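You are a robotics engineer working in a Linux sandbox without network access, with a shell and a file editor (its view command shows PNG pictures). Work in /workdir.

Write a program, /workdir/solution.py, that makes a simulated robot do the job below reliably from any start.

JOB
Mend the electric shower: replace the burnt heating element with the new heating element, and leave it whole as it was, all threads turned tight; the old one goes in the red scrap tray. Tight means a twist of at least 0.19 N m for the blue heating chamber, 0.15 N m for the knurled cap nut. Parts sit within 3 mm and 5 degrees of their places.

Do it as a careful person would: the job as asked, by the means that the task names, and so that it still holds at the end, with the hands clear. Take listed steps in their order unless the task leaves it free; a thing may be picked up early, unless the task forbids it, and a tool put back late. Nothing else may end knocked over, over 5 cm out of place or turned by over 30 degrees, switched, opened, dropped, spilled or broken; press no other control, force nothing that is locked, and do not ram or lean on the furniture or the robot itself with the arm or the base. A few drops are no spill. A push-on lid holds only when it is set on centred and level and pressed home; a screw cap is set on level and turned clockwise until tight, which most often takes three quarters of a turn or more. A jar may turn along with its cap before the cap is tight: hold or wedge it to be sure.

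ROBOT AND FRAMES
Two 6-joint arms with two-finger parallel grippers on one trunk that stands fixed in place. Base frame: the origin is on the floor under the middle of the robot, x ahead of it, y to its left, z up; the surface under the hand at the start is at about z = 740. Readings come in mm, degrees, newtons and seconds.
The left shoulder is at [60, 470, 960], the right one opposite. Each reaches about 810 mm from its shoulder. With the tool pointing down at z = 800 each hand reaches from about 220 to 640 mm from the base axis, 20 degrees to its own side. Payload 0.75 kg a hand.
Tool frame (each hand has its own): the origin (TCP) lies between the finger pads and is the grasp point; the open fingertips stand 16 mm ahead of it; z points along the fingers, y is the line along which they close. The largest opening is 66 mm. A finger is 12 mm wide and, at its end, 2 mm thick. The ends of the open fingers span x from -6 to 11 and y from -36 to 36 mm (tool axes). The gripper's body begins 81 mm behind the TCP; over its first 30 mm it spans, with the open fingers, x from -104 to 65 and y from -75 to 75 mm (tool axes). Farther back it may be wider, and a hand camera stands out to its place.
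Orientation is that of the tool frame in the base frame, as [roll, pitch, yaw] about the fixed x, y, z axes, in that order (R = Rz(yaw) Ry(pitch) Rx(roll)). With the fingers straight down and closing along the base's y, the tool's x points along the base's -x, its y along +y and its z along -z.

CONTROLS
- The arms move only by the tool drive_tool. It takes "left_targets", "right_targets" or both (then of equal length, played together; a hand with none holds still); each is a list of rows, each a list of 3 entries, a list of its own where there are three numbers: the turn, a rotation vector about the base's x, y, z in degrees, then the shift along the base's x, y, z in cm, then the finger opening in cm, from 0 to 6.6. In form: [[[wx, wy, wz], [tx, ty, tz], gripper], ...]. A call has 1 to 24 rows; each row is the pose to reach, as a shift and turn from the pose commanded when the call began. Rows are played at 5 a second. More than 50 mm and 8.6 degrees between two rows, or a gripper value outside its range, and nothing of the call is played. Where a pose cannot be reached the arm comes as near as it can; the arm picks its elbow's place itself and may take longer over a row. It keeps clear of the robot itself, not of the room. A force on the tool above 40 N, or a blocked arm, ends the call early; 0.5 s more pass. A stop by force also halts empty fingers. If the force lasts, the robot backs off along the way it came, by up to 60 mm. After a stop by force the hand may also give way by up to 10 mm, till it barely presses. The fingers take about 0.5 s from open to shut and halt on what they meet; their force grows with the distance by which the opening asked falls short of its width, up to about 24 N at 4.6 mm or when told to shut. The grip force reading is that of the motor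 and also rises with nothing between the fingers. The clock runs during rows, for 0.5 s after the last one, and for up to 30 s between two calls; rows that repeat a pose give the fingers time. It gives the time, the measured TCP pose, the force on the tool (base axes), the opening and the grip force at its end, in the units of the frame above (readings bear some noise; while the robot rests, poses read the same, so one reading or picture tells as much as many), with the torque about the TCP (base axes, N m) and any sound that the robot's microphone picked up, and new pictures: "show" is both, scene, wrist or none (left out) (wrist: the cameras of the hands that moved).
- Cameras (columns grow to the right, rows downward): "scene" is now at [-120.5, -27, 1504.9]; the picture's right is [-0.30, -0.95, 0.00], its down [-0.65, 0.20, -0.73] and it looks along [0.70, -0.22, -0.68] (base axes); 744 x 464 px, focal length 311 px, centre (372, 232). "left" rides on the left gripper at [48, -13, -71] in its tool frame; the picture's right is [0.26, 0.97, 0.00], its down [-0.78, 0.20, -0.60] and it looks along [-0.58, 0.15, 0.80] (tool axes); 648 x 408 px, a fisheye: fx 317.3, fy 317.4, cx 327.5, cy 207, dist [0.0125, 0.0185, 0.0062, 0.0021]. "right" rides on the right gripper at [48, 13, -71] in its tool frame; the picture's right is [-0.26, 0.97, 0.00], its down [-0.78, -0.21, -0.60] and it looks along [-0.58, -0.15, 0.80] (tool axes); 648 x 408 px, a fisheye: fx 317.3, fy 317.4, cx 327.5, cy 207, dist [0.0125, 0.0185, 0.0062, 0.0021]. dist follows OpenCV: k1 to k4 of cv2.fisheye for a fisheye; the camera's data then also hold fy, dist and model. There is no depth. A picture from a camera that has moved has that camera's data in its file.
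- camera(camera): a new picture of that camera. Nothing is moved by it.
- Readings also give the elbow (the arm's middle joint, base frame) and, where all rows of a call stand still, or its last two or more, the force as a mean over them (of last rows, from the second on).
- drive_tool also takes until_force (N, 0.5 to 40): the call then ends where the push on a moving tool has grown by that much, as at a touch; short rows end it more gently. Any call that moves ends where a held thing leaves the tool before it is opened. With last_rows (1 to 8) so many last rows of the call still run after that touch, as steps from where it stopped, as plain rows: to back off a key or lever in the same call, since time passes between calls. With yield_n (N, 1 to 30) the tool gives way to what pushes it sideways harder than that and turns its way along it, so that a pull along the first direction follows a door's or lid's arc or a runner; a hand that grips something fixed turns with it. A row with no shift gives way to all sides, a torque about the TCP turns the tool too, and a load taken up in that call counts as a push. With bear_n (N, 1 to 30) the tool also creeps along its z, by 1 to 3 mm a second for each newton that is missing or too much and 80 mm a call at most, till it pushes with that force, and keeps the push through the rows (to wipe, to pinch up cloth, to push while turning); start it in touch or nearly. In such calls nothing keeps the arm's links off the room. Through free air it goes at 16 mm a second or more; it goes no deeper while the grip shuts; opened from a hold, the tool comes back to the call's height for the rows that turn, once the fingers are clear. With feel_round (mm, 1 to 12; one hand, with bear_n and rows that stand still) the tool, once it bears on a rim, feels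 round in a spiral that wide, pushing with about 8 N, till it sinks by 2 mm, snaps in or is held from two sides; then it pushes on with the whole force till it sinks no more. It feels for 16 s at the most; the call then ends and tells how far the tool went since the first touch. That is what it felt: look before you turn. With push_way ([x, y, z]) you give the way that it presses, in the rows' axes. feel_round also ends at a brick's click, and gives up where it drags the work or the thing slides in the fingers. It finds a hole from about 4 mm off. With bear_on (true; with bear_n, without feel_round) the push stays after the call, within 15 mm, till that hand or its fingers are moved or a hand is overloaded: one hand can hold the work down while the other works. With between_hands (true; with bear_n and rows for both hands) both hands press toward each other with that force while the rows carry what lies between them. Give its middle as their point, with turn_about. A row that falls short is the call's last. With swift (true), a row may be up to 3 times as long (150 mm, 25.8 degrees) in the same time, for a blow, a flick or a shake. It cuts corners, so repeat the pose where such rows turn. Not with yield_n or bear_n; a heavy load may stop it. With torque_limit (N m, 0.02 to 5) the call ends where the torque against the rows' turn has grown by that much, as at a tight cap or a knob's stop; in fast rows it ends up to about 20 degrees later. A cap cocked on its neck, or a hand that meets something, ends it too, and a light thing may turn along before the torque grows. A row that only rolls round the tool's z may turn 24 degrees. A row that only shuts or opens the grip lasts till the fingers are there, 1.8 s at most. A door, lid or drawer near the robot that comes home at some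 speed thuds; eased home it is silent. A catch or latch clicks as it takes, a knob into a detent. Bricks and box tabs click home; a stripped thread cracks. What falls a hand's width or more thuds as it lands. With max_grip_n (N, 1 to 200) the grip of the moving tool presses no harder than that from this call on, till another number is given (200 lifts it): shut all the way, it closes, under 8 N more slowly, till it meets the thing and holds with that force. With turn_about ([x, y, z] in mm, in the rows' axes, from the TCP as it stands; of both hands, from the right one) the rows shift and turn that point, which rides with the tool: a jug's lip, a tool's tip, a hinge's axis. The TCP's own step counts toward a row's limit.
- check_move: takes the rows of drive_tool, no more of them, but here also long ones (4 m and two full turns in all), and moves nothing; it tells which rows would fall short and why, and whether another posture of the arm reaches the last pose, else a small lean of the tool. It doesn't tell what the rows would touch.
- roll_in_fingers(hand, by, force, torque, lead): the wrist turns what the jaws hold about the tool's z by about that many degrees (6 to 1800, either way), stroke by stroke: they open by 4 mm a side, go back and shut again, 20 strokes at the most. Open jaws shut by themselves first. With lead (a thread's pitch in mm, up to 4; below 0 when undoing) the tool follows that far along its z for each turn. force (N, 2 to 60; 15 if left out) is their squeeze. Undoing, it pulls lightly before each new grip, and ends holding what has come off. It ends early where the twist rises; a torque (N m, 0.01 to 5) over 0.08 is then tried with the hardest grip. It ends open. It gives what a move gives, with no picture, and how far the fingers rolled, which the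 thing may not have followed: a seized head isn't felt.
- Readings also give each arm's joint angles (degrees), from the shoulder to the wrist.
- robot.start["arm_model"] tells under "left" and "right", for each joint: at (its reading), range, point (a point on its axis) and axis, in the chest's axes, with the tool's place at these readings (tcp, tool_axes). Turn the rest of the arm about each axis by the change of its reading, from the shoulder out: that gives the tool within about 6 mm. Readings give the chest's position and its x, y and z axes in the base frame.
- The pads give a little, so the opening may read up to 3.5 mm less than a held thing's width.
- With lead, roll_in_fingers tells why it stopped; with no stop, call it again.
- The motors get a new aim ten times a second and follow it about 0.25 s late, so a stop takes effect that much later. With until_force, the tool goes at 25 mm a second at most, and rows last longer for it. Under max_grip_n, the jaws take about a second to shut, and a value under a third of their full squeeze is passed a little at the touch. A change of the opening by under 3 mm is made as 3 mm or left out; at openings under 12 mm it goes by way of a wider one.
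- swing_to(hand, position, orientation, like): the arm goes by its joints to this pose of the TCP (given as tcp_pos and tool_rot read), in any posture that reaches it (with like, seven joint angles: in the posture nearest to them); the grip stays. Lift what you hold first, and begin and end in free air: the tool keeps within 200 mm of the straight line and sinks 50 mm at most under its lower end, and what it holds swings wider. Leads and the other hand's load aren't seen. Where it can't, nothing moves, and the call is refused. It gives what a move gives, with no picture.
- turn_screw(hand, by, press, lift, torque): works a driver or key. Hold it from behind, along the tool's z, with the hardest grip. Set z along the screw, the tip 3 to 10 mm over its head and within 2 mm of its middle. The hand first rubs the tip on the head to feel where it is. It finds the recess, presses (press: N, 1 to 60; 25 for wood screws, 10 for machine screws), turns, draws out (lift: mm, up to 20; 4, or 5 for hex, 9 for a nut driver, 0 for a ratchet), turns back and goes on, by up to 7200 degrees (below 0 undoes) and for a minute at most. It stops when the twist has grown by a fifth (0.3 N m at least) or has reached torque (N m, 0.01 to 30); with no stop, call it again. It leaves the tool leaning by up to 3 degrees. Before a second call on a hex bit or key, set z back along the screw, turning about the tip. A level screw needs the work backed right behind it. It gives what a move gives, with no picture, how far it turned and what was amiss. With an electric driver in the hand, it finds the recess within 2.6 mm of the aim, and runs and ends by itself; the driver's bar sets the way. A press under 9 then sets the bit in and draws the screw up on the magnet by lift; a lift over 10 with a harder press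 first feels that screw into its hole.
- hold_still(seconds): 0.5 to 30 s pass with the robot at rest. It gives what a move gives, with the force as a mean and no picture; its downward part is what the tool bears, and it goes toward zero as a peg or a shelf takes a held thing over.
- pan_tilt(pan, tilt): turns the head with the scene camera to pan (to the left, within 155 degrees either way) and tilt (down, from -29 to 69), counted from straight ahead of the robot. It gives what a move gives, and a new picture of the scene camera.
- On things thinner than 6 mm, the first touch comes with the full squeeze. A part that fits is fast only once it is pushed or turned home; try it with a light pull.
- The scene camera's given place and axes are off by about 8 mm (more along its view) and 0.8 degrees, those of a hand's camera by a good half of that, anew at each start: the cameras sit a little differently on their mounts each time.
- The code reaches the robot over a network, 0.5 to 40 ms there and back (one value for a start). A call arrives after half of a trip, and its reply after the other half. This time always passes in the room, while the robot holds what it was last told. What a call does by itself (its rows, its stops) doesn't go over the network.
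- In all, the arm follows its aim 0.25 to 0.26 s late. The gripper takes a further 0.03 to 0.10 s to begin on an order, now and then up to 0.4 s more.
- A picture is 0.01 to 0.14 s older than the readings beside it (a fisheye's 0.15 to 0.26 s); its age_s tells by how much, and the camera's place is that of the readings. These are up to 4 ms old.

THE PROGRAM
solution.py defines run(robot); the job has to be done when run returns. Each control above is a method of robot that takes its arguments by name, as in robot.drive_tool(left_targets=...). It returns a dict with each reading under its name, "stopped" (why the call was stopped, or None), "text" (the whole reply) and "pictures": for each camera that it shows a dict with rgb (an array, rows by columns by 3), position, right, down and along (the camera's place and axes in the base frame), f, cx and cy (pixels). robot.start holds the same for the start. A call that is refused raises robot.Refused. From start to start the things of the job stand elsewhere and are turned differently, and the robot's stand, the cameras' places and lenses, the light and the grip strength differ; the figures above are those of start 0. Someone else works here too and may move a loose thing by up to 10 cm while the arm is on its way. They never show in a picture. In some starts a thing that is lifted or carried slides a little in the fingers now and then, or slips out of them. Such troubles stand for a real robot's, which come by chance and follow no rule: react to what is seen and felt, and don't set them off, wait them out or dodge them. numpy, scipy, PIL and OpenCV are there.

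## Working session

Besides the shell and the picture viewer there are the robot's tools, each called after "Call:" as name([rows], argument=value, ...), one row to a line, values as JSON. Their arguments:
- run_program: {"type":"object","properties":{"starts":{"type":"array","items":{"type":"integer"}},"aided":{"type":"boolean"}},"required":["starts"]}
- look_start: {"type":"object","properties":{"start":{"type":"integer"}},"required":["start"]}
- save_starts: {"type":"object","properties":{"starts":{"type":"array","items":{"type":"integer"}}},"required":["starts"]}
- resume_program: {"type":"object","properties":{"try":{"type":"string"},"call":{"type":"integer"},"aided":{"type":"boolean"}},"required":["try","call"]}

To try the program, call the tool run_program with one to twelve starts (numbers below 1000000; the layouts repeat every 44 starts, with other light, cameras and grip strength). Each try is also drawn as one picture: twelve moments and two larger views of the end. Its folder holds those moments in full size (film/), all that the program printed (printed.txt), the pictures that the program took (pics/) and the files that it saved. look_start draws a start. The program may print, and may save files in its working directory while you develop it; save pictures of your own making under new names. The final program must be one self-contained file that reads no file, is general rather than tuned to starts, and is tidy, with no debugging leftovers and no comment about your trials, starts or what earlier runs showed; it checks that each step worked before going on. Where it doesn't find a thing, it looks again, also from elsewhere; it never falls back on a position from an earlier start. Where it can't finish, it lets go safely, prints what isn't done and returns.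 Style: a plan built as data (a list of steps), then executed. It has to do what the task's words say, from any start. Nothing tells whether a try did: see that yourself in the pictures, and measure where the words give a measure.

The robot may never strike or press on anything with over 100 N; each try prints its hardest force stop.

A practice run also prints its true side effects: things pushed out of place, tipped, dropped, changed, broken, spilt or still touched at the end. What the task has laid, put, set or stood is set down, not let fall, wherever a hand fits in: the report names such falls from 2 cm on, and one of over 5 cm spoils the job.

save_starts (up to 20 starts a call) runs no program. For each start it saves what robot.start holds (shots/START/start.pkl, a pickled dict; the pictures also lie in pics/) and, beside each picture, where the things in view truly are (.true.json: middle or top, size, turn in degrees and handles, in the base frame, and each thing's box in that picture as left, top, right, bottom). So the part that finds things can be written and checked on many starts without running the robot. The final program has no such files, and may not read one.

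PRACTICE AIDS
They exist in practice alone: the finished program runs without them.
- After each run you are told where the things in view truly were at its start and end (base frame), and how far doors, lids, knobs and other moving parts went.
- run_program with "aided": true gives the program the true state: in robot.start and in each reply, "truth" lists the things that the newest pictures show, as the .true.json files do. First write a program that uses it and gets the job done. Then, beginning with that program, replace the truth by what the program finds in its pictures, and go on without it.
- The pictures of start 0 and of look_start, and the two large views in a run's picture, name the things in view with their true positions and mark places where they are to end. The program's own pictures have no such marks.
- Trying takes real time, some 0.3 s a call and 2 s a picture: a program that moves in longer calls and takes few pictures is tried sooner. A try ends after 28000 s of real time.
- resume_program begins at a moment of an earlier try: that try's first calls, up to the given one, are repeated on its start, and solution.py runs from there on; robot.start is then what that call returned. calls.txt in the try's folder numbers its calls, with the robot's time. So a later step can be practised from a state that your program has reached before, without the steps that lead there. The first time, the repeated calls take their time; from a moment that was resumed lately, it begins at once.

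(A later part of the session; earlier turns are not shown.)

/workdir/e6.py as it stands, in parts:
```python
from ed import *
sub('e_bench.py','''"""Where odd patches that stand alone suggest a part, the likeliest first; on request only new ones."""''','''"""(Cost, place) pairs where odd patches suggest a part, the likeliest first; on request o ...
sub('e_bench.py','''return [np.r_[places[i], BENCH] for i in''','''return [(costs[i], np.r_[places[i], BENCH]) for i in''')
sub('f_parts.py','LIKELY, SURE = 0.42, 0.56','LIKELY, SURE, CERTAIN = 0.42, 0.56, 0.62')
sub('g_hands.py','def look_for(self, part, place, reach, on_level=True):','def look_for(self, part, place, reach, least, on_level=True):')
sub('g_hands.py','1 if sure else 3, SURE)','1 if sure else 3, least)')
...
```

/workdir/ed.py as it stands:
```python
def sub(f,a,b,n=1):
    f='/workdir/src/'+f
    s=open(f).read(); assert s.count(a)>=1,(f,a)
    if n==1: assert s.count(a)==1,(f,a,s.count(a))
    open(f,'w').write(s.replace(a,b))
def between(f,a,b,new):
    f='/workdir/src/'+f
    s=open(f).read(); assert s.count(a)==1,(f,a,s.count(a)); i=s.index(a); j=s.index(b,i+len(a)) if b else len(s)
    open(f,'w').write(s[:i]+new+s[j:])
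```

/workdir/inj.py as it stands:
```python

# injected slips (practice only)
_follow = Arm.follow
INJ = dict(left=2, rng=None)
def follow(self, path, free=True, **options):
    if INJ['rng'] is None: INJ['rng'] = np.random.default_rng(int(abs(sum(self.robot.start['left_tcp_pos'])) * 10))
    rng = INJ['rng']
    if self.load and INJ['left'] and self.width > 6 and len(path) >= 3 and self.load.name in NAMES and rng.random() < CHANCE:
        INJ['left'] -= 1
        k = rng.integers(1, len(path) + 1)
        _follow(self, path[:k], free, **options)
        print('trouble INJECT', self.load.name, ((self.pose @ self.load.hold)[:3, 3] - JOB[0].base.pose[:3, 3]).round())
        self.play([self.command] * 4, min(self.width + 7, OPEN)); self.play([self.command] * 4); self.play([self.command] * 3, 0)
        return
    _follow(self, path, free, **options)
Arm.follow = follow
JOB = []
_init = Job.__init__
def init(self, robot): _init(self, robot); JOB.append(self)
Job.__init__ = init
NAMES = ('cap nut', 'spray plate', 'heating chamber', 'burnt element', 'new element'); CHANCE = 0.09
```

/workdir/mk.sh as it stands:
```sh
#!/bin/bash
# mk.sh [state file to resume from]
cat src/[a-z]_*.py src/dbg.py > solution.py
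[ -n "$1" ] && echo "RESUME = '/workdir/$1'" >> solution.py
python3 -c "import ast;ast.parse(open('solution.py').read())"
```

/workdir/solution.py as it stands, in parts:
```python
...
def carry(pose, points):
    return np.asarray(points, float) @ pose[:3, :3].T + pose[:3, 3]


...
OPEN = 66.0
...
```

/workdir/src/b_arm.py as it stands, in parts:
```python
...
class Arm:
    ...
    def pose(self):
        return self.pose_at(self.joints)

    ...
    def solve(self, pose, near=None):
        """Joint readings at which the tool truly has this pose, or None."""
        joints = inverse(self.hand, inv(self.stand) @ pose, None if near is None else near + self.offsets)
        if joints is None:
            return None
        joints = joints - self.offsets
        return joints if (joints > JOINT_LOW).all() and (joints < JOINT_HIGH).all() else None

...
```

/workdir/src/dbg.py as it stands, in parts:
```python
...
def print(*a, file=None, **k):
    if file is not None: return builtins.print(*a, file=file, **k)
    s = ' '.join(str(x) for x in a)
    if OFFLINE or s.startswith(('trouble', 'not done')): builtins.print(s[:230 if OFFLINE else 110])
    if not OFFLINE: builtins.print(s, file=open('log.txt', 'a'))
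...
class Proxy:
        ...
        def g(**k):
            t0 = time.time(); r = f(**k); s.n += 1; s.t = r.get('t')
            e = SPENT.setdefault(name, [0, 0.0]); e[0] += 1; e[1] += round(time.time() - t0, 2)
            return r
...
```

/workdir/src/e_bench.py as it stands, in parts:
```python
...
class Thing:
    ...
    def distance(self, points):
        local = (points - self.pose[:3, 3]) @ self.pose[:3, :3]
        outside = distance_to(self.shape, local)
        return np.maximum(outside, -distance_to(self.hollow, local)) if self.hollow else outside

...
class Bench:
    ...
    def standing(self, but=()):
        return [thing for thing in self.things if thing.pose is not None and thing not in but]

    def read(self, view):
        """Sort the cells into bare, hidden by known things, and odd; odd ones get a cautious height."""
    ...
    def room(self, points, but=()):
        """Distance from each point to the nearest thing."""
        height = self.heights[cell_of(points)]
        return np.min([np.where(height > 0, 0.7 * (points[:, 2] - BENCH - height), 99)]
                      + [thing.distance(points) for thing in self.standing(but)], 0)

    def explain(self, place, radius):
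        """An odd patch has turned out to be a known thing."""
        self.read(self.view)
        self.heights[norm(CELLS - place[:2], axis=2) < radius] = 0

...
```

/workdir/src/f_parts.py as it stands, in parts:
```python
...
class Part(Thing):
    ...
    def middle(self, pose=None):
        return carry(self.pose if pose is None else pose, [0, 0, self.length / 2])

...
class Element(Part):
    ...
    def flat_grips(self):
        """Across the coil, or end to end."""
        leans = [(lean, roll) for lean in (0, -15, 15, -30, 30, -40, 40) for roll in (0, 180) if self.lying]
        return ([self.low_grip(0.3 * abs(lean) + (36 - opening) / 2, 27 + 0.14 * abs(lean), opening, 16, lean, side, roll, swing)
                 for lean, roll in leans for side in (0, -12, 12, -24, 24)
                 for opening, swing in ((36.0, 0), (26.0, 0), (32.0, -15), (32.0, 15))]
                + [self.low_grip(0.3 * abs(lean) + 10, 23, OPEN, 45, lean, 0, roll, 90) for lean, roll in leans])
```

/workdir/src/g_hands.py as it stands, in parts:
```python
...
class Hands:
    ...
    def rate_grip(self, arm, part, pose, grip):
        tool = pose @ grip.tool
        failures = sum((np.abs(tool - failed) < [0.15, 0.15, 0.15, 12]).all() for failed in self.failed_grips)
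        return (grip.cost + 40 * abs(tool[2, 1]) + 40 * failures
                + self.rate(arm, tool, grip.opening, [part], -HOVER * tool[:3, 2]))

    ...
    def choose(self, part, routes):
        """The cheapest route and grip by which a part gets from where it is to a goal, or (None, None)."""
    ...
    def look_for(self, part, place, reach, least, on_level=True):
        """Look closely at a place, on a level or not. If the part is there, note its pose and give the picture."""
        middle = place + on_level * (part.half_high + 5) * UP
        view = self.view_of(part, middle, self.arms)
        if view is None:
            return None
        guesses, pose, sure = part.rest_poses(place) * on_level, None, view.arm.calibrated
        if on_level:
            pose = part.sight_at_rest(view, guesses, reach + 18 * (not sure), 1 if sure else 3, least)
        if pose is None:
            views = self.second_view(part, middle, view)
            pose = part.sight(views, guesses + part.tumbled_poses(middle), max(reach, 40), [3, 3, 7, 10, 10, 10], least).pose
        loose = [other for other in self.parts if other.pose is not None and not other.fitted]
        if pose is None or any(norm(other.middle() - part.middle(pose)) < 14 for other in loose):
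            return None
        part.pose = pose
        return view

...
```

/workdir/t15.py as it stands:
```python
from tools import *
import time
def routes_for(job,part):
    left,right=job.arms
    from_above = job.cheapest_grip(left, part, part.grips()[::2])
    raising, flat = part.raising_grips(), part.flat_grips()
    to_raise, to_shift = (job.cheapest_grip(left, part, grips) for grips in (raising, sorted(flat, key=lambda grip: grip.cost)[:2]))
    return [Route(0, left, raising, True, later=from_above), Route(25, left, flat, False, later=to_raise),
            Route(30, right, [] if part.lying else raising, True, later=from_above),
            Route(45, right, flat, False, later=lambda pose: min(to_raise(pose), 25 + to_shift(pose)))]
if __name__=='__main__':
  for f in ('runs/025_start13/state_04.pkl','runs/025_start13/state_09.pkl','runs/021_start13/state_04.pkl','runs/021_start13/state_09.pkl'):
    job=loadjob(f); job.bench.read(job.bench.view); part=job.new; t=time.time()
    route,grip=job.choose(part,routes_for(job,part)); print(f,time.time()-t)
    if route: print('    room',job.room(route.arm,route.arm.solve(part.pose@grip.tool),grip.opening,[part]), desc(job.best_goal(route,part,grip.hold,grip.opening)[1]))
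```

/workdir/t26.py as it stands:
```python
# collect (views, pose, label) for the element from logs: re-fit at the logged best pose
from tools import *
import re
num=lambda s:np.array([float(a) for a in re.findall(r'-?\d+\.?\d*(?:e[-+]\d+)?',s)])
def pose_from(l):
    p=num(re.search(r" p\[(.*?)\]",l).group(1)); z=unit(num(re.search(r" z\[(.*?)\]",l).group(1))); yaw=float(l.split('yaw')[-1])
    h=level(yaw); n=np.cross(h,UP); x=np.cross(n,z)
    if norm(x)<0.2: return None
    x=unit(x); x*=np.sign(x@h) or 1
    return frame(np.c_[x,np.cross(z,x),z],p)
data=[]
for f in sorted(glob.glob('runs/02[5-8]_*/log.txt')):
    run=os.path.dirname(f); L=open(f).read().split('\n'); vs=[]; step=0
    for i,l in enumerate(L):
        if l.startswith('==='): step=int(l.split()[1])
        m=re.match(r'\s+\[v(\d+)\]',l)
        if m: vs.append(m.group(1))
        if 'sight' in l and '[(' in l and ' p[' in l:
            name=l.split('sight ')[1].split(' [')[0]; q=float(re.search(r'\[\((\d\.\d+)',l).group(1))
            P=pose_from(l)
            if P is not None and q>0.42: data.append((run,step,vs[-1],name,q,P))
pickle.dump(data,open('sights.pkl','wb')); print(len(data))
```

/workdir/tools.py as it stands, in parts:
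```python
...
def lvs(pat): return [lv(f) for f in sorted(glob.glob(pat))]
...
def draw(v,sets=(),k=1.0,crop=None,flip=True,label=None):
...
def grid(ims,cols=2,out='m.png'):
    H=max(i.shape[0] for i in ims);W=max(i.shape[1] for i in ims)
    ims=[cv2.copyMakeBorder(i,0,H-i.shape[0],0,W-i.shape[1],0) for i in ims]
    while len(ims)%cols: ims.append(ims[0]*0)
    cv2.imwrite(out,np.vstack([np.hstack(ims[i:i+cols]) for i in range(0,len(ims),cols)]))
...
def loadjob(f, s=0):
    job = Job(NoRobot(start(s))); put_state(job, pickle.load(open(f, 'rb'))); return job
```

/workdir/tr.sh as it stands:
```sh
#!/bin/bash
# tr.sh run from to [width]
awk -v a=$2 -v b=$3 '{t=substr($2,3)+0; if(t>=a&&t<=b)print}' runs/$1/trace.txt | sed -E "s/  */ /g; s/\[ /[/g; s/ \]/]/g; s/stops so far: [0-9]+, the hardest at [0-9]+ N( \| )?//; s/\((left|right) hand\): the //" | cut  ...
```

```bash
cd /workdir && grep -n "\[v\|===" runs/029_start52/log.txt | sed -n 18,50p | tr '\n' ' '; echo; ./tr.sh 029_start52 185 235 220 | tail -22; python3 - <<'E'
from tools import *
vs=lvs('runs/029_start52/v02[0-6]_s0[34].pkl')
grid([draw(v,k=0.62) for v in vs],3)
E
```

```text
37:   [v015] 39:   [v016] 44:=== 3 stand the new element ready: call 54 t=None cpu=4 45:   [v017] 48:   [v018] 51:   [v019] 54:   [v020] 59:   [v021] 63:   [v022] 66:   [v023] 69:   [v024] 72:   [v025] 75:=== 4 take off the cap nut: call 98 t=None cpu=16 77:   [v026] 80:   [v027] 82:   [v028] 84:   [v029] 87:   [v030] 89:   [v031] 91:   [v032] 93:   [v033] 95:   [v034] 96:   [v035] 99:   [v036] 102:   [v037] 105:   [v038] 107:   [v039] 109:   [v040] 112:   [v041] 114:   [v042] 116:   [v043] 118:   [v044] 120:   [v045] 
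#117 t=186.9 l n24 p[604.55 138.8 941.33] z[0.36 -0.21 -0.91] j[31.6 45. 46.5 -3.5 64.1 85.2] lag[-0.26 2.83 -1.91 0.06 2.1 -0.08] F[3.3 -2.1 -0.7] T[0. 0. 0.02] w66.1 
#118 t=190.1 l n13 p[596.19 129.38 849.74] z[0.42 -0.25 -0.87] j[32.7 45.6 64.9 -3.9 40.3 140.3] lag[-0.23 -0.15 -0.2 0.41 1.37 -0.02] F[0.1 0.2 0.3] T[0.05 0.09 0.] w66.1 
#119 t=191.0 l n2 p[597.66 128.38 844.52] z[0.43 -0.26 -0.87] j[32.7 46.1 65.1 -4. 39.1 139.6] lag[-0.21 0.4 0.01 0.33 0.08 -0.3] F[-0.5 0.4 1.] T[0.02 0.06 0.02] w66.1 
#120 t=191.8 l n1 p[597.59 128.46 844.33] z[0.43 -0.26 -0.87] j[32.7 46.1 65.2 -4. 39.1 139.6] lag[-0.12 0.31 -0.03 0.22 0.3 0.18] F[-0.1 0.6 1.] T[0. 0.06 0.01] w66.1 
#122 t=200.5 l n24 p[345.09 461.26 1082.02] z[0.03 -0. -1.] j[1.6 -14.7 101.7 -2.4 91.9 9.4] lag[0.15 1.87 -1.38 0.11 0.37 0.45] F[1.8 0.6 0.6] T[-0.03 -0.08 -0.03] w66.1 
#123 t=201.4 l n2 p[323.34 469.26 1083.03] z[-0. -0. -1.] j[-0. -17.8 104.3 -2.4 93.9 2.3] lag[0.17 1.66 -1.24 0.06 0.39 0.2] F[0.8 0.6 0.7] T[0.01 -0.11 0.01] w66.1 
#124 t=202.4 l n2 p[318.79 471.53 1080.09] z[-0. 0.01 -1.] j[-0.1 -18.7 105.6 -2.9 93.5 2.2] lag[0.06 0.83 0.05 -0.07 0.47 0.07] F[2.1 -0.7 1.2] T[-0.02 0.07 0.01] w66.1 
#126 t=207.8 l n19 p[606.36 161.5 839.75] z[0.21 -0.13 -0.97] j[29.2 55.6 43.7 -1.9 66.4 -44.5] lag[0.12 1.2 -1.5 0.1 1.25 0.26] F[1.2 -0.5 1.4] T[0.03 0.06 0.01] w66.1 
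#127 t=208.5 l n1 p[606.22 161.54 839.46] z[0.21 -0.13 -0.97] j[29.2 55.6 43.8 -1.9 66.4 -44.6] lag[-0.12 0.29 0.02 -0.11 0.26 0.08] F[1.9 -0.4 2.1] T[0.08 0.09 -0.01] w66.1 
#129 t=214.3 l n24 p[578.44 132.37 855.89] z[0.43 -0.25 -0.87] j[33.6 41.7 71.1 -5.4 38.2 97.] lag[-0.01 0.2 0.13 -0.29 0.76 0.34] F[0.1 -0.9 1.] T[0.01 0.04 0.04] w66.1 
#130 t=215.3 l n2 p[576.93 133.17 836.28] z[0.43 -0.25 -0.87] j[33.6 43. 72.5 -5.5 35.3 97.4] lag[-0.01 -0.16 0.76 -0.28 0.49 0.53] F[0.3 -0.3 1.9] T[0.04 0.07 0.] w66.1 
#131 t=216.0 l n1 p[576.86 133.26 836.08] z[0.42 -0.25 -0.87] j[33.6 43.1 72.6 -5.5 35.4 97.4] lag[-0.12 0.31 -0.03 0.22 0.3 -0.22] F[-0.5 -0.3 1.1] T[0.04 0.11 -0.01] w66.1 
#133 t=224.7 l n24 p[605.02 117.85 874.51] z[0.4 -0.27 -0.88] j[32.8 47.3 56.4 -2.3 47.6 -53.8] lag[0.03 1.47 -1.47 0.3 1.63 -0.43] F[-4.7 2.1 -0.4] T[-0.03 -0.07 0.03] w66.1 
#134 t=228.2 l n15 p[619.76 110.91 844.82] z[0.41 -0.27 -0.87] j[32.5 53.3 51. -1.9 46.5 -134.8] lag[0.14 1.88 -3.13 -0.72 2.29 0.57] F[-0.9 -0.2 1.3] T[0.05 0.07 -0.01] w66.1 
#135 t=229.2 l n2 p[615.52 114.74 842.51] z[0.41 -0.28 -0.87] j[32.3 51.7 54.7 -1.1 44.1 -135.7] lag[-0.07 2.01 0.55 0.07 -0.13 -0.3] F[4.9 -3.5 -1.1] T[0.03 0.05 -0.01] w66.1 
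#136 t=229.9 l n1 p[615.53 114.74 842.61] z[0.41 -0.28 -0.87] j[32.3 51.7 54.7 -1.1 44.1 -135.7] lag[0.17 2.02 -0.05 -0.15 0.3 0.18] F[4.5 -4.1 -0.7] T[0.03 0.07 -0.03] w66.1 
```

View /workdir/m.png

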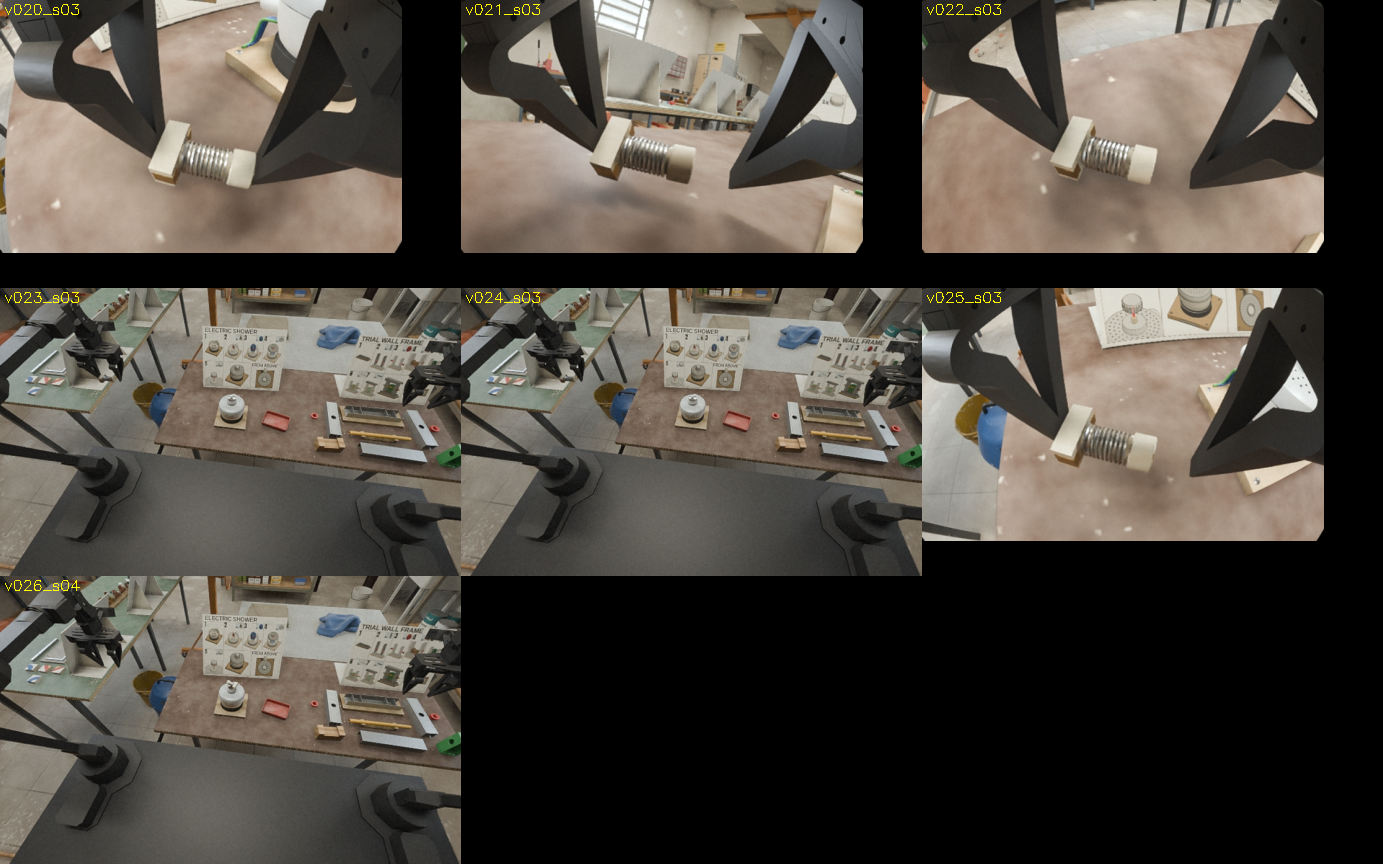

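```bash
cd /workdir && grep -A1 -H "choose.*66.0)" runs/02[2-9]_*/log.txt | grep choose | cut -c6-150; grep -H "gripped.* w4[3-6]\.[0-9] *$" runs/02[2-9]_*/log.txt | grep -v "w43" | awk '{print $1, $NF}'; ./tr.sh 029_start52 92 120 200; python3 - <<'E'
from tools import *
vs=lvs('runs/029_start52/v02[012]_s03.pkl')
grid([draw(v,k=3,crop=((370,150),70)) for v in vs],3)
E
```

```text
022_start11/log.txt:   choose new element 54.7 ('left', 25, 'p[273.52 -17.05 755.73] z[-0.05  0.25 -0.97] yaw100.4', 66.0)
022_start8/log.txt:   choose new element 53.3 ('left', 25, 'p[381.   -19.4  756.64] z[ 0.22  0.14 -0.97] yaw33.7', 66.0)
023_start14/log.txt:   choose new element 86.0 ('right', 45, 'p[470.84 -49.27 757.43] z[ 0.23  0.12 -0.97] yaw-152.6', 66.0)
023_start17/log.txt:   choose new element 109.6 ('right', 45, 'p[ 290.69 -137.79  758.76] z[-0.19  0.46 -0.87] yaw-67.1', 66.0)
023_start23/log.txt:   choose new element 51.2 ('left', 25, 'p[344.92 -71.42 758.11] z[ 0.11 -0.24 -0.97] yaw114.7', 66.0)
024_start26/log.txt:   choose new element 48.3 ('left', 25, 'p[304.92 -69.93 756.86] z[ 0.16 -0.21 -0.97] yaw127.3', 66.0)
025_start17/log.txt:   choose new element 126.7 ('right', 45, 'p[ 290.29 -137.51  758.29] z[-0.2   0.46 -0.87] yaw-66.5', 66.0)
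025_start18/log.txt:   choose new element 50.6 ('left', 25, 'p[381.47 -23.57 758.9 ] z[ 0.17 -0.2  -0.97] yaw129.8', 66.0)
025_start39/log.txt:   choose heating chamber 19.2 ('left', 0, 'p[464.31 258.27 788.2 ] z[-0.25  0.43 -0.87] yaw-60.0', 66.0)
025_start41/log.txt:   choose new element 60.4 ('left', 25, 'p[354.54  49.25 758.27] z[-0.01  0.26 -0.97] yaw-86.8', 66.0)
027_start101/log.txt:   choose heating chamber 50.8 ('left', 0, 'p[395.68 131.67 788.18] z[ 0.49  0.09 -0.87] yaw-170.0', 66.0)
027_start54/log.txt:   choose heating chamber 61.3 ('left', 0, 'p[359.81 103.03 770.93] z[-0.02 -0.71 -0.71] yaw-91.5', 66.0)
027_start55/log.txt:   choose new element 51.3 ('left', 25, 'p[272.35 -15.26 755.22] z[-0. -0. -1.] yaw101.2', 66.0)
028_start101/log.txt:   choose new element 176.4 ('left', 25, 'p[220.56  34.57 758.75] z[-0.26 -0.02 -0.97] yaw5.0', 66.0)
029_start46/log.txt:   choose heating chamber 16.9 ('left', 0, 'p[452.92 304.8  795.05] z[-0.01 -0.41 -0.91] yaw-100.0', 66.0)
029_start52/log.txt:   choose new element 71.6 ('left', 25, 'p[382.75 -18.34 756.84] z[ 0. -0. -1.] yaw33.6', 66.0)
runs/022_start11/log.txt: w45.1
runs/022_start8/log.txt: w45.2
runs/023_start14/log.txt: w45.1
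runs/023_start17/log.txt: w44.9
runs/023_start23/log.txt: w44.9
runs/024_start26/log.txt: w45.1
runs/025_start17/log.txt: w45.1
runs/025_start18/log.txt: w45.0
runs/025_start41/log.txt: w45.1
runs/027_start55/log.txt: w45.1
runs/028_start101/log.txt: w45.4
runs/029_start52/log.txt: w44.7
#66 t=92.7 l n6 p[382.4 -17.9 756.] z[0. -0. -1.] j[56.5 64.1 41.9 -2.6 74.2 -87.2] lag[0.17 -0.49 1.08 -0.07 -0.18 0.36] F[-1. 0.4 14.3] T[0.56 0.3 0.] w66.1 
#67 t=93.6 l n2 p[382.34 -17.07 756.03] z[-0. 0. -1.] j[56.5 64.4 41.4 -2.7 74.8 -87.3] lag[0.17 0.2 1.25 0.15 -0.38 0.26] F[-2.7 5.3 0.5] T[-0.09 -0.01 0.05] w66.1 
#68 t=94.5 l n2 p[382.79 -18.12 756.05] z[-0. 0. -1.] j[56.5 64.6 40.9 -2.7 74.9 -87.3] lag[0.19 0.42 0.78 -0.22 -0.28 0.27] F[-1.3 2.5 0.4] T[0.04 -0.03 -0.02] w66.1 
#69 t=95.5 l n2 p[383.04 -19.4 758.78] z[-0. -0. -1.] j[56.5 64.6 40.4 -2.5 75.3 -87.4] lag[0.2 2.23 0.26 -0.02 0.11 0.17] F[0.6 -0.4 -1.6] T[0.01 -0.07 0.] w66.1 
#70 t=96.9 l n2 p[384.2 -20.14 759.62] z[0.01 -0.01 -1.] j[56.5 64.3 40.7 -2.7 74.8 -87.4] lag[0.03 0.97 0.62 -0.15 -0.49 -0.03] F[1.7 -1.8 0.4] T[0.04 0.07 -0.03] w44.7 
#71 t=98.7 l n6 p[384.78 -21.1 775.76] z[0.01 -0.02 -1.] j[56.5 62.5 41.3 -2.7 75.4 -87.4] lag[0.04 1.73 1.39 -0.16 -1.12 -0.02] F[2.2 -2.3 -1.3] T[-0.05 0. -0.01] w44.7 
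#72 t=105.2 l n24 p[454.79 231.95 921.19] z[0.01 0.01 -1.] j[31.5 23.7 83.9 -3.6 72.7 -25.6] lag[0.3 2.02 -1.03 -0.28 1.15 0.05] F[3. -2. -1.2] T[0.01 0.04 -0.04] w44.7 
#73 t=107.6 l n9 p[446.19 261.28 793.11] z[0.01 0.01 -1.] j[28.7 31.5 98.4 -3.6 50. -18.1] lag[0.34 -0.14 -0.08 -0.15 0.52 0.49] F[0.3 0. 1.5] T[0.03 0.07 0.01] w44.7 
#74 t=108.3 l n1 p[446.01 261.28 792.93] z[0.01 0.01 -1.] j[28.7 31.6 98.4 -3.6 50. -18.1] lag[0.18 0.31 -0.03 0.2 0.3 -0.22] F[0.4 0.5 0.5] T[0.04 0.06 0.06] w44.7 
#76 t=109.5 l n3 p[445.86 262.02 772.1] z[-0.02 0.02 -1.] j[28.7 34.9 97.1 -3.6 49.7 -18.1] lag[0.15 0.43 0.41 0.17 0.66 -0.35] F[-2. 1.3 0.5] T[0.05 0.01 0.] w44.7 
#77 t=111.3 l n6 p[444.85 263.73 759.91] z[-0.01 0.02 -1.] j[28.5 36.2 97.9 -3.6 47.5 -18.2] lag[-0.01 -0.21 0.4 0.18 0.38 -0.45] F[-1.7 0.9 8.3] T[0.04 0.22 0.02] w44.7 
#78 t=112.0 l n1 p[444.95 263.52 760.02] z[-0.01 0.02 -1.] j[28.5 36.1 97.9 -3.5 47.5 -18.4] lag[0.01 1.08 0.28 0.15 0.06 -0.22] F[-0.4 0.3 4.] T[-0.03 0.03 -0.01] w44.7 
#79 t=113.4 l n2 p[444.74 262.95 760.03] z[-0.01 0.02 -1.] j[28.5 36.1 97.9 -3.3 47.4 -18.6] lag[0.04 1.06 0.36 0.23 -0.04 -0.22] F[0.6 0. -0.3] T[0.03 -0.01 0.] w65.8 
#80 t=114.7 l n4 p[444.89 262.49 797.12] z[-0.02 0.02 -1.] j[28.6 31.7 97.2 -3.3 52.8 -18.7] lag[-0.24 1.5 0.77 0.46 0.18 -0.87] F[-0.3 0.6 -2.] T[-0.08 -0.07 0.] w65.8 
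```

View /workdir/m.png

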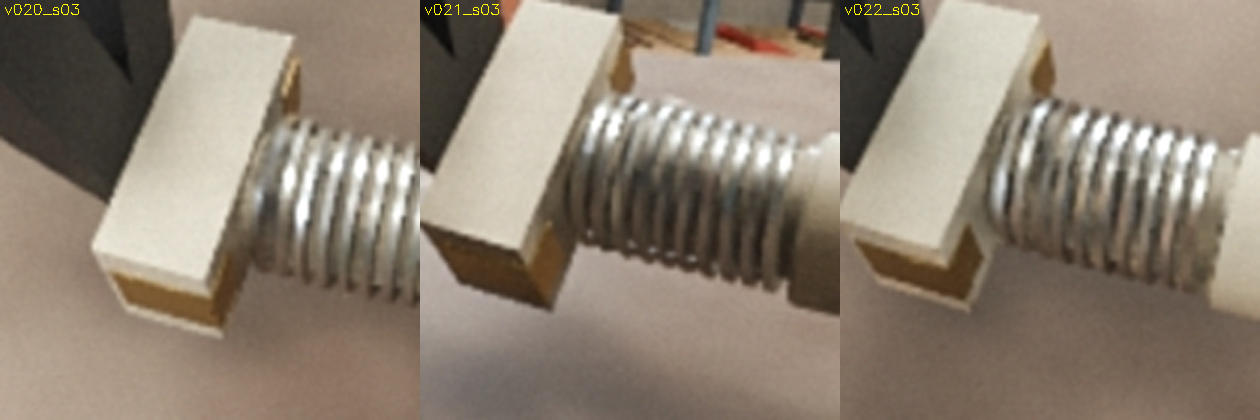

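```bash
cd /workdir && cat > t29.py <<'E'
from tools import *
from t15 import routes_for
import t15, tools, re, time, builtins
from t26h import pose_from
tools.print=lambda *a,**k:None
for r in ['022_start11','022_start8','023_start14','023_start17','023_start23','024_start26','025_start18','025_start41','029_start52']:
    job=loadjob(f'runs/{r}/state_03.pkl'); job.bench.read(job.bench.view); part=job.new
    L=open(f'runs/{r}/log.txt').read().split('\n'); i=[k for k,l in enumerate(L) if 'choose' in l][0]
    part.pose=pose_from([l for l in L[:i] if 'sight new' in l][-1]); job.bench.explain(part.middle(),39)
    out=[]
    for keep_end in (True,False):
        routes=[x._replace(grips=[g for g in x.grips if keep_end or g.width<40]) for x in routes_for(job,part)]
        route,grip=job.choose(part,routes)
        out.append(None if route is None else (route.arm.hand,round(route.cost+job.rate_grip(route.arm,part,part.pose,grip)),round(grip.cost),grip.opening,np.round(job.room(route.arm,route.arm.solve(part.pose@grip.tool),grip.opening,[part]),1)))
    builtins.print(r,out)
E
sed -n '/^num=/,/^    return frame/p' t26.py > t26h.py; sed -i '1i from tools import *\nimport re' t26h.py; python3 t29.py
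```

```text
Traceback (most recent call last):
  File "/workdir/t29.py", line 9, in <module>
    part.pose=pose_from([l for l in L[:i] if 'sight new' in l][-1]); job.bench.explain(part.middle(),39)
                                                                                       ~~~~~~~~~~~^^
  File "<string>", line 951, in middle
  File "<string>", line 57, in carry
TypeError: 'NoneType' object is not subscriptable
```

```bash
cd /workdir && sed -i 's/    if norm(x)<0.2: return None/    if norm(x)<0.2: x=h-z*(h@z)/' t26h.py && python3 t29.py
```

```text
022_start11 [('left', 38, 10, 66.0, array([ 8.8, 25.4])), ('left', 68, 14, 36.0, array([ 3.9, 20. ]))]
022_start8 [('left', 60, 10, 66.0, array([ 4.9, 26.3])), ('left', 64, 19, 26.0, array([ 5.8, 20.9]))]
023_start14 [('right', 62, 14, 66.0, array([ 9.4, 23.5])), ('right', 65, 10, 36.0, array([12.2, 23.3]))]
023_start17 [('right', 56, 4, 36.0, array([ 8.7, 24. ])), ('right', 56, 4, 36.0, array([ 8.7, 24. ]))]
023_start23 [('left', 40, 14, 66.0, array([29.3, 23.7])), ('left', 46, 10, 36.0, array([28.5, 23.5]))]
024_start26 [('left', 40, 14, 66.0, array([13.1, 22.5])), ('left', 42, 4, 36.0, array([30.2, 22.5]))]
025_start18 [('left', 41, 14, 66.0, array([37. , 24.6])), ('left', 45, 10, 36.0, array([34.8, 24.4]))]
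025_start41 [('left', 50, 14, 66.0, array([ 6.6, 23.9])), ('left', 140, 15, 26.0, array([-0.3, 23.6]))]
029_start52 [('left', 63, 19, 26.0, array([ 6.4, 21.4])), ('left', 63, 19, 26.0, array([ 6.4, 21.4]))]
```

```bash
cd /workdir && cat > e7.py <<'E'
from ed import *
sub('f_parts.py','0.3 * abs(lean) + 10, 23, OPEN','0.3 * abs(lean) + 55, 23, OPEN')
sub('f_parts.py','"""Across the coil, or end to end."""','"""Across the coil or, as a last resort, end to end."""')
sub('g_hands.py','''        loose = [other for other in self.parts if other.pose is not None and not other.fitted]
        if pose is None or any(norm(other.middle() - part.middle(pose)) < 14 for other in loose):
            return None
''','''        if pose is None or on_level and self.bench.overlap(part, pose) > 5:
            return None
''')
sub('e_bench.py','''    def explain(self''','''    def overlap(self, part, pose):
        """How deep a part at this pose would lie in a known thing."""
        points = np.vstack([carry(pose, part.bulk), part.middle(pose)])
        return -min(thing.distance(points).min() for thing in self.standing([part]))

    def explain(self''')
E
python3 e7.py && sed -i "s/if self.load and INJ\['left'\]/if self.load and TAG[0] >= FROM and INJ['left']/; s/CHANCE = 0.09/CHANCE = 0.13; FROM = 's08'/" inj.py && ./mk.sh && cat inj.py >> solution.py
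```

```text
(no output)
```

Call:
run_program(starts=[58,59,60,62,63,65,66,67,85,105])

```text
start 58: the program ran to its end; ended at 2109 s after 1061 calls; force stops 0; side effects: sh nut on the floor; picture: runs/030_start58/film.png
truly, at the start (base frame, mm): grey spray plate middle [475.0, 95.0, 840.0], turned -90.0 degrees; new heating element middle [481.0, -40.0, 749.0], turned -152.0 degrees; knurled cap nut middle [475.0, 95.0, 868.0], turned -90.0 degrees; scrap top [395.0, -210.0, 744.0], turned 102.0 degrees; red scrap tray middle [395.0, -210.0, 752.0], turned 102.0 degrees; notched timber block middle [360.0, -350.0, 765.0], turned -86.0 degrees; red grommet middle [530.0, -310.0, 749.0], turned -90.0 degrees; punched steel stud middle [515.0, -390.0, 757.0], turned -3.0 degrees
truly, at the end (base frame, mm): grey spray plate middle [476.0, 94.0, 840.0], turned -90.0 degrees; blue heating chamber middle [475.0, 95.0, 828.0], turned -39.0 degrees; burnt heating element middle [394.0, -207.0, 767.0], turned -178.0 degrees; scrap top [395.0, -209.0, 744.0], turned 102.0 degrees; notched timber block middle [360.0, -350.0, 765.0], turned -86.0 degrees; head track middle [360.0, -610.0, 755.0], turned -92.0 degrees; yellow conduit middle [444.0, -585.0, 762.0], turned -90.0 degrees; punched steel stud middle [515.0, -390.0, 757.0], turned -3.0 degrees; red grommet middle [530.0, -310.0, 749.0], turned -90.0 degrees; red scrap tray middle [395.0, -209.0, 752.0], turned 102.0 degrees
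trouble INJECT burnt element [-130.  -33.    8.]
trouble INJECT new element [  2. 129.   9.]
trouble (plug in the new element): the new element lies askew in the fingers
trouble (plug in the new element): the new element is not where it was
trouble (screw on the cap nut): the cap nut slipped from the fingers
trouble (screw on the cap nut): no hand can get at the cap nut
trouble (screw on the cap nut): no hand can get at the cap nut
trouble (screw on the cap nut): no hand can get at the cap nut
trouble (screw on the cap nut): no hand can get at the cap nut
trouble (screw on the cap nut): no hand can get at the cap nut
trouble (screw on the cap nut): no hand can get at the cap nut
trouble (screw on the cap nut): no hand can get at the cap nut
not done: screw on the cap nut; take the hands clear

start 59: the program ran to its end; ended at 671 s after 417 calls; force stops 0; side effects: none; picture: runs/030_start59/film.png
truly, at the start (base frame, mm): grey spray plate middle [425.0, 145.0, 840.0], turned -90.0 degrees; new heating element middle [336.0, 0.0, 749.0], turned -16.0 degrees; knurled cap nut middle [425.0, 145.0, 868.0], turned -90.0 degrees; scrap top [445.0, -148.0, 744.0], turned -91.0 degrees; red scrap tray middle [445.0, -148.0, 752.0], turned -91.0 degrees; notched timber block middle [310.0, -300.0, 765.0], turned -86.0 degrees; red grommet middle [480.0, -260.0, 749.0], turned -90.0 degrees; punched steel stud middle [465.0, -340.0, 757.0], turned -3.0 degrees
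truly, at the end (base frame, mm): grey spray plate middle [426.0, 144.0, 840.0], turned -92.0 degrees; knurled cap nut middle [425.0, 145.0, 868.0], turned -123.0 degrees; burnt heating element middle [420.0, -143.0, 767.0], turned -158.0 degrees; scrap top [445.0, -148.0, 744.0], turned -91.0 degrees; head track middle [310.0, -560.0, 755.0], turned -92.0 degrees; yellow conduit middle [394.0, -535.0, 762.0], turned -90.0 degrees; notched timber block middle [310.0, -300.0, 765.0], turned -86.0 degrees; punched steel stud middle [465.0, -340.0, 757.0], turned -3.0 degrees; red grommet middle [480.0, -260.0, 749.0], turned -90.0 degrees
trouble INJECT burnt element [ -12. -288.   51.]
trouble (put the burnt element in the scrap tray): the burnt element slipped from the fingers
trouble INJECT new element [ 1.  0. 71.]

start 60: the program ran to its end; ended at 619 s after 400 calls; force stops 0; side effects: none; picture: runs/030_start60/film.png
truly, at the start (base frame, mm): grey spray plate middle [425.0, 45.0, 840.0], turned -90.0 degrees; new heating element middle [317.0, 1.0, 749.0], turned -168.0 degrees; knurled cap nut middle [425.0, 45.0, 868.0], turned -90.0 degrees; scrap top [386.0, -120.0, 744.0], turned 93.0 degrees; red scrap tray middle [386.0, -120.0, 752.0], turned 93.0 degrees; leaflet middle [613.0, 116.0, 873.0], turned -93.0 degrees; notched timber block middle [310.0, -400.0, 765.0], turned -86.0 degrees; red grommet middle [480.0, -360.0, 749.0], turned -90.0 degrees; punched steel stud middle [465.0, -440.0, 757.0], turned -3.0 degrees
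truly, at the end (base frame, mm): grey spray plate middle [426.0, 45.0, 840.0], turned -93.0 degrees; knurled cap nut middle [425.0, 45.0, 868.0], turned -64.0 degrees; burnt heating element middle [387.0, -122.0, 767.0], turned -160.0 degrees; scrap top [386.0, -120.0, 744.0], turned 93.0 degrees; notched timber block middle [310.0, -400.0, 765.0], turned -86.0 degrees; punched steel stud middle [465.0, -440.0, 757.0], turned -3.0 degrees; yellow conduit middle [394.0, -635.0, 762.0], turned -90.0 degrees; head track middle [310.0, -660.0, 755.0], turned -92.0 degrees; red grommet middle [480.0, -360.0, 749.0], turned -90.0 degrees
trouble INJECT new element [-1. -0. 54.]
trouble INJECT new element [ 0. -1. 52.]

start 62: the program ran to its end; ended at 517 s after 274 calls; force stops 0; side effects: none; picture: runs/030_start62/film.png
truly, at the start (base frame, mm): grey spray plate middle [475.0, 145.0, 840.0], turned -90.0 degrees; new heating element middle [375.0, -28.0, 749.0], turned -51.0 degrees; knurled cap nut middle [475.0, 145.0, 868.0], turned -90.0 degrees; scrap top [547.0, -136.0, 744.0], turned -81.0 degrees; notched timber block middle [360.0, -300.0, 765.0], turned -86.0 degrees; red scrap tray middle [547.0, -136.0, 752.0], turned -81.0 degrees; red grommet middle [530.0, -260.0, 749.0], turned -90.0 degrees; punched steel stud middle [515.0, -340.0, 757.0], turned -3.0 degrees
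truly, at the end (base frame, mm): grey spray plate middle [398.0, 366.0, 758.0], turned -91.0 degrees; new heating element middle [344.0, 139.0, 763.0], turned 179.0 degrees; blue heating chamber middle [390.0, -4.0, 780.0], turned 111.0 degrees; knurled cap nut middle [476.0, 282.0, 750.0], turned -61.0 degrees; burnt heating element middle [458.0, 131.0, 806.0], turned -108.0 degrees; scrap top [547.0, -136.0, 744.0], turned -81.0 degrees; head track middle [360.0, -560.0, 755.0], turned -92.0 degrees; yellow conduit middle [444.0, -535.0, 762.0], turned -90.0 degrees; notched timber block middle [360.0, -300.0, 765.0], turned -86.0 degrees; punched steel stud middle [515.0, -340.0, 757.0], turned -3.0 degrees; red grommet middle [530.0, -260.0, 749.0], turned -90.0 degrees
trouble INJECT burnt element [-44. -35. 111.]
trouble (put the burnt element in the scrap tray): the burnt element slipped from the fingers
trouble (put the burnt element in the scrap tray): the fingers missed the burnt element
trouble (put the burnt element in the scrap tray): no hand gets the burnt element to the tray
trouble (put the burnt element in the scrap tray): no hand gets the burnt element to the tray
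trouble (put the burnt element in the scrap tray): no hand gets the burnt element to the tray
trouble (put the burnt element in the scrap tray): no hand gets the burnt element to the tray
trouble (put the burnt element in the scrap tray): no hand gets the burnt element to the tray
trouble (put the burnt element in the scrap tray): no hand gets the burnt element to the tray
not done: put the burnt element in the scrap tray; plug in the new element; screw on the heating chamber; set

start 63: the program ran to its end; ended at 786 s after 497 calls; force stops 0; side effects: none; picture: runs/030_start63/film.png
truly, at the start (base frame, mm): grey spray plate middle [425.0, 45.0, 840.0], turned -90.0 degrees; new heating element middle [407.0, -268.0, 749.0], turned 46.0 degrees; knurled cap nut middle [425.0, 45.0, 868.0], turned -90.0 degrees; scrap top [417.0, -132.0, 744.0], turned 93.0 degrees; leaflet middle [642.0, 133.0, 873.0], turned -97.0 degrees; red scrap tray middle [417.0, -132.0, 752.0], turned 93.0 degrees; notched timber block middle [310.0, -400.0, 765.0], turned -86.0 degrees
truly, at the end (base frame, mm): grey spray plate middle [426.0, 45.0, 840.0], turned -90.0 degrees; knurled cap nut middle [425.0, 45.0, 868.0], turned -44.0 degrees; burnt heating element middle [419.0, -132.0, 767.0], turned -141.0 degrees; scrap top [417.0, -132.0, 744.0], turned 93.0 degrees; notched timber block middle [310.0, -400.0, 765.0], turned -86.0 degrees; punched steel stud middle [465.0, -440.0, 757.0], turned -3.0 degrees; yellow conduit middle [394.0, -635.0, 762.0], turned -90.0 degrees; head track middle [310.0, -660.0, 755.0], turned -92.0 degrees; red grommet middle [480.0, -360.0, 749.0], turned -90.0 degrees
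trouble INJECT new element [ -0. 140.  13.]
trouble INJECT new element [ -2. 141.  35.]
trouble (plug in the new element): the new element slipped from the fingers

start 65: the program ran to its end; ended at 1192 s after 659 calls; force stops 0; side effects: none; picture: runs/030_start65/film.png
truly, at the start (base frame, mm): grey spray plate middle [475.0, 95.0, 840.0], turned -90.0 degrees; new heating element middle [377.0, -194.0, 749.0], turned 12.0 degrees; knurled cap nut middle [475.0, 95.0, 868.0], turned -90.0 degrees; scrap top [473.0, -81.0, 744.0], turned -52.0 degrees; red scrap tray middle [473.0, -81.0, 752.0], turned -52.0 degrees; notched timber block middle [360.0, -350.0, 765.0], turned -86.0 degrees; red grommet middle [530.0, -310.0, 749.0], turned -90.0 degrees; punched steel stud middle [515.0, -390.0, 757.0], turned -3.0 degrees
truly, at the end (base frame, mm): grey spray plate middle [384.0, 325.0, 758.0], turned -90.0 degrees; new heating element middle [475.0, 95.0, 811.0], turned 89.0 degrees; blue heating chamber middle [553.0, 315.0, 780.0], turned 27.0 degrees; knurled cap nut middle [539.0, 223.0, 750.0], turned -64.0 degrees; burnt heating element middle [457.0, 229.0, 763.0], turned 164.0 degrees; scrap top [473.0, -81.0, 744.0], turned -52.0 degrees; notched timber block middle [360.0, -350.0, 765.0], turned -86.0 degrees; head track middle [360.0, -610.0, 755.0], turned -92.0 degrees; yellow conduit middle [444.0, -585.0, 762.0], turned -90.0 degrees; punched steel stud middle [515.0, -390.0, 757.0], turned -3.0 degrees; red grommet middle [530.0, -310.0, 749.0], turned -90.0 degrees
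trouble INJECT new element [ 1.  0. 68.]
trouble (plug in the new element): the new element slipped from the fingers
trouble (plug in the new element): the left arm was stopped in row 4 (left hand): the force on the tool change
trouble INJECT new element [-19. 132.  -1.]
trouble (plug in the new element): the left arm was stopped in row 2 (left hand): the force on the tool change
trouble (plug in the new element): the left arm was stopped in row 3 (left hand): the force on the tool change
trouble (plug in the new element): the left arm was stopped in row 1 (left hand): the force on the tool change
trouble (plug in the new element): the left arm was stopped in row 4 (left hand): the force on the tool change
trouble (plug in the new element): the left arm was stopped in row 3 (left hand): the force on the tool change
trouble (plug in the new element): the left arm was stopped in row 3 (left hand): the force on the tool change
not done: plug in the new element; screw on the heating chamber; set on the spray plate; screw on the cap nut;

start 66: the program ran to its end; ended at 733 s after 479 calls; force stops 0; side effects: none; picture: runs/030_start66/film.png
truly, at the start (base frame, mm): grey spray plate middle [425.0, 95.0, 840.0], turned -90.0 degrees; new heating element middle [386.0, -59.0, 749.0], turned 34.0 degrees; knurled cap nut middle [425.0, 95.0, 868.0], turned -90.0 degrees; scrap top [366.0, -202.0, 744.0], turned -173.0 degrees; red scrap tray middle [366.0, -202.0, 752.0], turned -173.0 degrees; leaflet middle [636.0, 185.0, 873.0], turned -94.0 degrees; notched timber block middle [310.0, -350.0, 765.0], turned -86.0 degrees; red grommet middle [480.0, -310.0, 749.0], turned -90.0 degrees; punched steel stud middle [465.0, -390.0,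 757.0], turned -3.0 degrees
truly, at the end (base frame, mm): grey spray plate middle [425.0, 94.0, 840.0], turned -90.0 degrees; knurled cap nut middle [425.0, 95.0, 868.0], turned -97.0 degrees; burnt heating element middle [365.0, -179.0, 767.0], turned 159.0 degrees; scrap top [366.0, -202.0, 744.0], turned -173.0 degrees; notched timber block middle [310.0, -350.0, 765.0], turned -86.0 degrees; yellow conduit middle [394.0, -585.0, 762.0], turned -90.0 degrees; head track middle [310.0, -610.0, 755.0], turned -92.0 degrees; punched steel stud middle [465.0, -390.0, 757.0], turned -3.0 degrees; red grommet middle [480.0, -310.0, 749.0], turned -90.0 degrees; red scrap tray middle [366.0, -202.0, 752.0], turned -173.0 degrees
trouble INJECT burnt element [-1. -1. 88.]
trouble (put the burnt element in the scrap tray): the burnt element slipped from the fingers
trouble INJECT burnt element [-1. -1. 89.]
trouble (put the burnt element in the scrap tray): the burnt element slipped from the fingers

start 67: the program ran to its end; ended at 639 s after 424 calls; force stops 0; side effects: none; picture: runs/030_start67/film.png
truly, at the start (base frame, mm): grey spray plate middle [475.0, 95.0, 840.0], turned -90.0 degrees; new heating element middle [352.0, -72.0, 749.0], turned 114.0 degrees; knurled cap nut middle [475.0, 95.0, 868.0], turned -90.0 degrees; scrap top [493.0, -62.0, 744.0], turned -105.0 degrees; red scrap tray middle [493.0, -62.0, 752.0], turned -105.0 degrees; notched timber block middle [360.0, -350.0, 765.0], turned -86.0 degrees; red grommet middle [530.0, -310.0, 749.0], turned -90.0 degrees; punched steel stud middle [515.0, -390.0, 757.0], turned -3.0 degrees; leaflet middle [708.0, 43.0, 873.0], turned -83.0 degrees
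truly, at the end (base frame, mm): grey spray plate middle [476.0, 94.0, 840.0], turned -92.0 degrees; knurled cap nut middle [475.0, 95.0, 868.0], turned -125.0 degrees; burnt heating element middle [495.0, -65.0, 767.0], turned -160.0 degrees; scrap top [493.0, -62.0, 744.0], turned -105.0 degrees; notched timber block middle [360.0, -350.0, 765.0], turned -86.0 degrees; head track middle [360.0, -610.0, 755.0], turned -92.0 degrees; yellow conduit middle [444.0, -585.0, 762.0], turned -90.0 degrees; punched steel stud middle [515.0, -390.0, 757.0], turned -3.0 degrees; red grommet middle [530.0, -310.0, 749.0], turned -90.0 degrees

start 85: the program ran to its end; ended at 676 s after 419 calls; force stops 0; side effects: none; picture: runs/030_start85/film.png
truly, at the start (base frame, mm): grey spray plate middle [425.0, 145.0, 840.0], turned -90.0 degrees; new heating element middle [361.0, 52.0, 749.0], turned 94.0 degrees; knurled cap nut middle [425.0, 145.0, 868.0], turned -90.0 degrees; scrap top [344.0, -93.0, 744.0], turned -25.0 degrees; red scrap tray middle [344.0, -93.0, 752.0], turned -25.0 degrees; notched timber block middle [310.0, -300.0, 765.0], turned -86.0 degrees; leaflet middle [631.0, 47.0, 873.0], turned -97.0 degrees; red grommet middle [480.0, -260.0, 749.0], turned -90.0 degrees
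truly, at the end (base frame, mm): grey spray plate middle [426.0, 145.0, 840.0], turned -90.0 degrees; knurled cap nut middle [425.0, 145.0, 868.0], turned -116.0 degrees; burnt heating element middle [345.0, -99.0, 767.0], turned 1.0 degrees; scrap top [344.0, -93.0, 744.0], turned -25.0 degrees; head track middle [310.0, -560.0, 755.0], turned -92.0 degrees; yellow conduit middle [394.0, -535.0, 762.0], turned -90.0 degrees; notched timber block middle [310.0, -300.0, 765.0], turned -86.0 degrees; punched steel stud middle [465.0, -340.0, 757.0], turned -3.0 degrees; red grommet middle [480.0, -260.0, 749.0], turned -90.0 degrees
trouble INJECT burnt element [-0. -1. 72.]
trouble (put the burnt element in the scrap tray): the burnt element slipped from the fingers

start 105: the program ran to its end; ended at 770 s after 462 calls; force stops 0; side effects: none; picture: runs/030_start105/film.png
truly, at the start (base frame, mm): grey spray plate middle [375.0, -5.0, 840.0], turned -90.0 degrees; new heating element middle [294.0, -129.0, 749.0], turned -66.0 degrees; knurled cap nut middle [375.0, -5.0, 868.0], turned -90.0 degrees; scrap top [353.0, -262.0, 744.0], turned -1.0 degrees; red scrap tray middle [353.0, -262.0, 752.0], turned -1.0 degrees; leaflet middle [620.0, 30.0, 873.0], turned -81.0 degrees; notched timber block middle [260.0, -450.0, 765.0], turned -86.0 degrees; red grommet middle [430.0, -410.0, 749.0], turned -90.0 degrees
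truly, at the end (base frame, mm): grey spray plate middle [376.0, -4.0, 840.0], turned -90.0 degrees; knurled cap nut middle [375.0, -5.0, 868.0], turned -79.0 degrees; burnt heating element middle [354.0, -259.0, 767.0], turned -180.0 degrees; scrap top [353.0, -262.0, 744.0], turned -1.0 degrees; notched timber block middle [260.0, -450.0, 765.0], turned -86.0 degrees; punched steel stud middle [415.0, -490.0, 757.0], turned -3.0 degrees; red grommet middle [430.0, -410.0, 749.0], turned -90.0 degrees; yellow conduit middle [344.0, -685.0, 762.0], turned -90.0 degrees; red scrap tray middle [353.0, -262.0, 752.0], turned -1.0 degrees; head track middle [260.0, -710.0, 755.0], turned -92.0 degrees
trouble INJECT burnt element [ 1. -1. 81.]
trouble (put the burnt element in the scrap tray): the burnt element slipped from the fingers
trouble INJECT burnt element [-0. -1. 54.]
```

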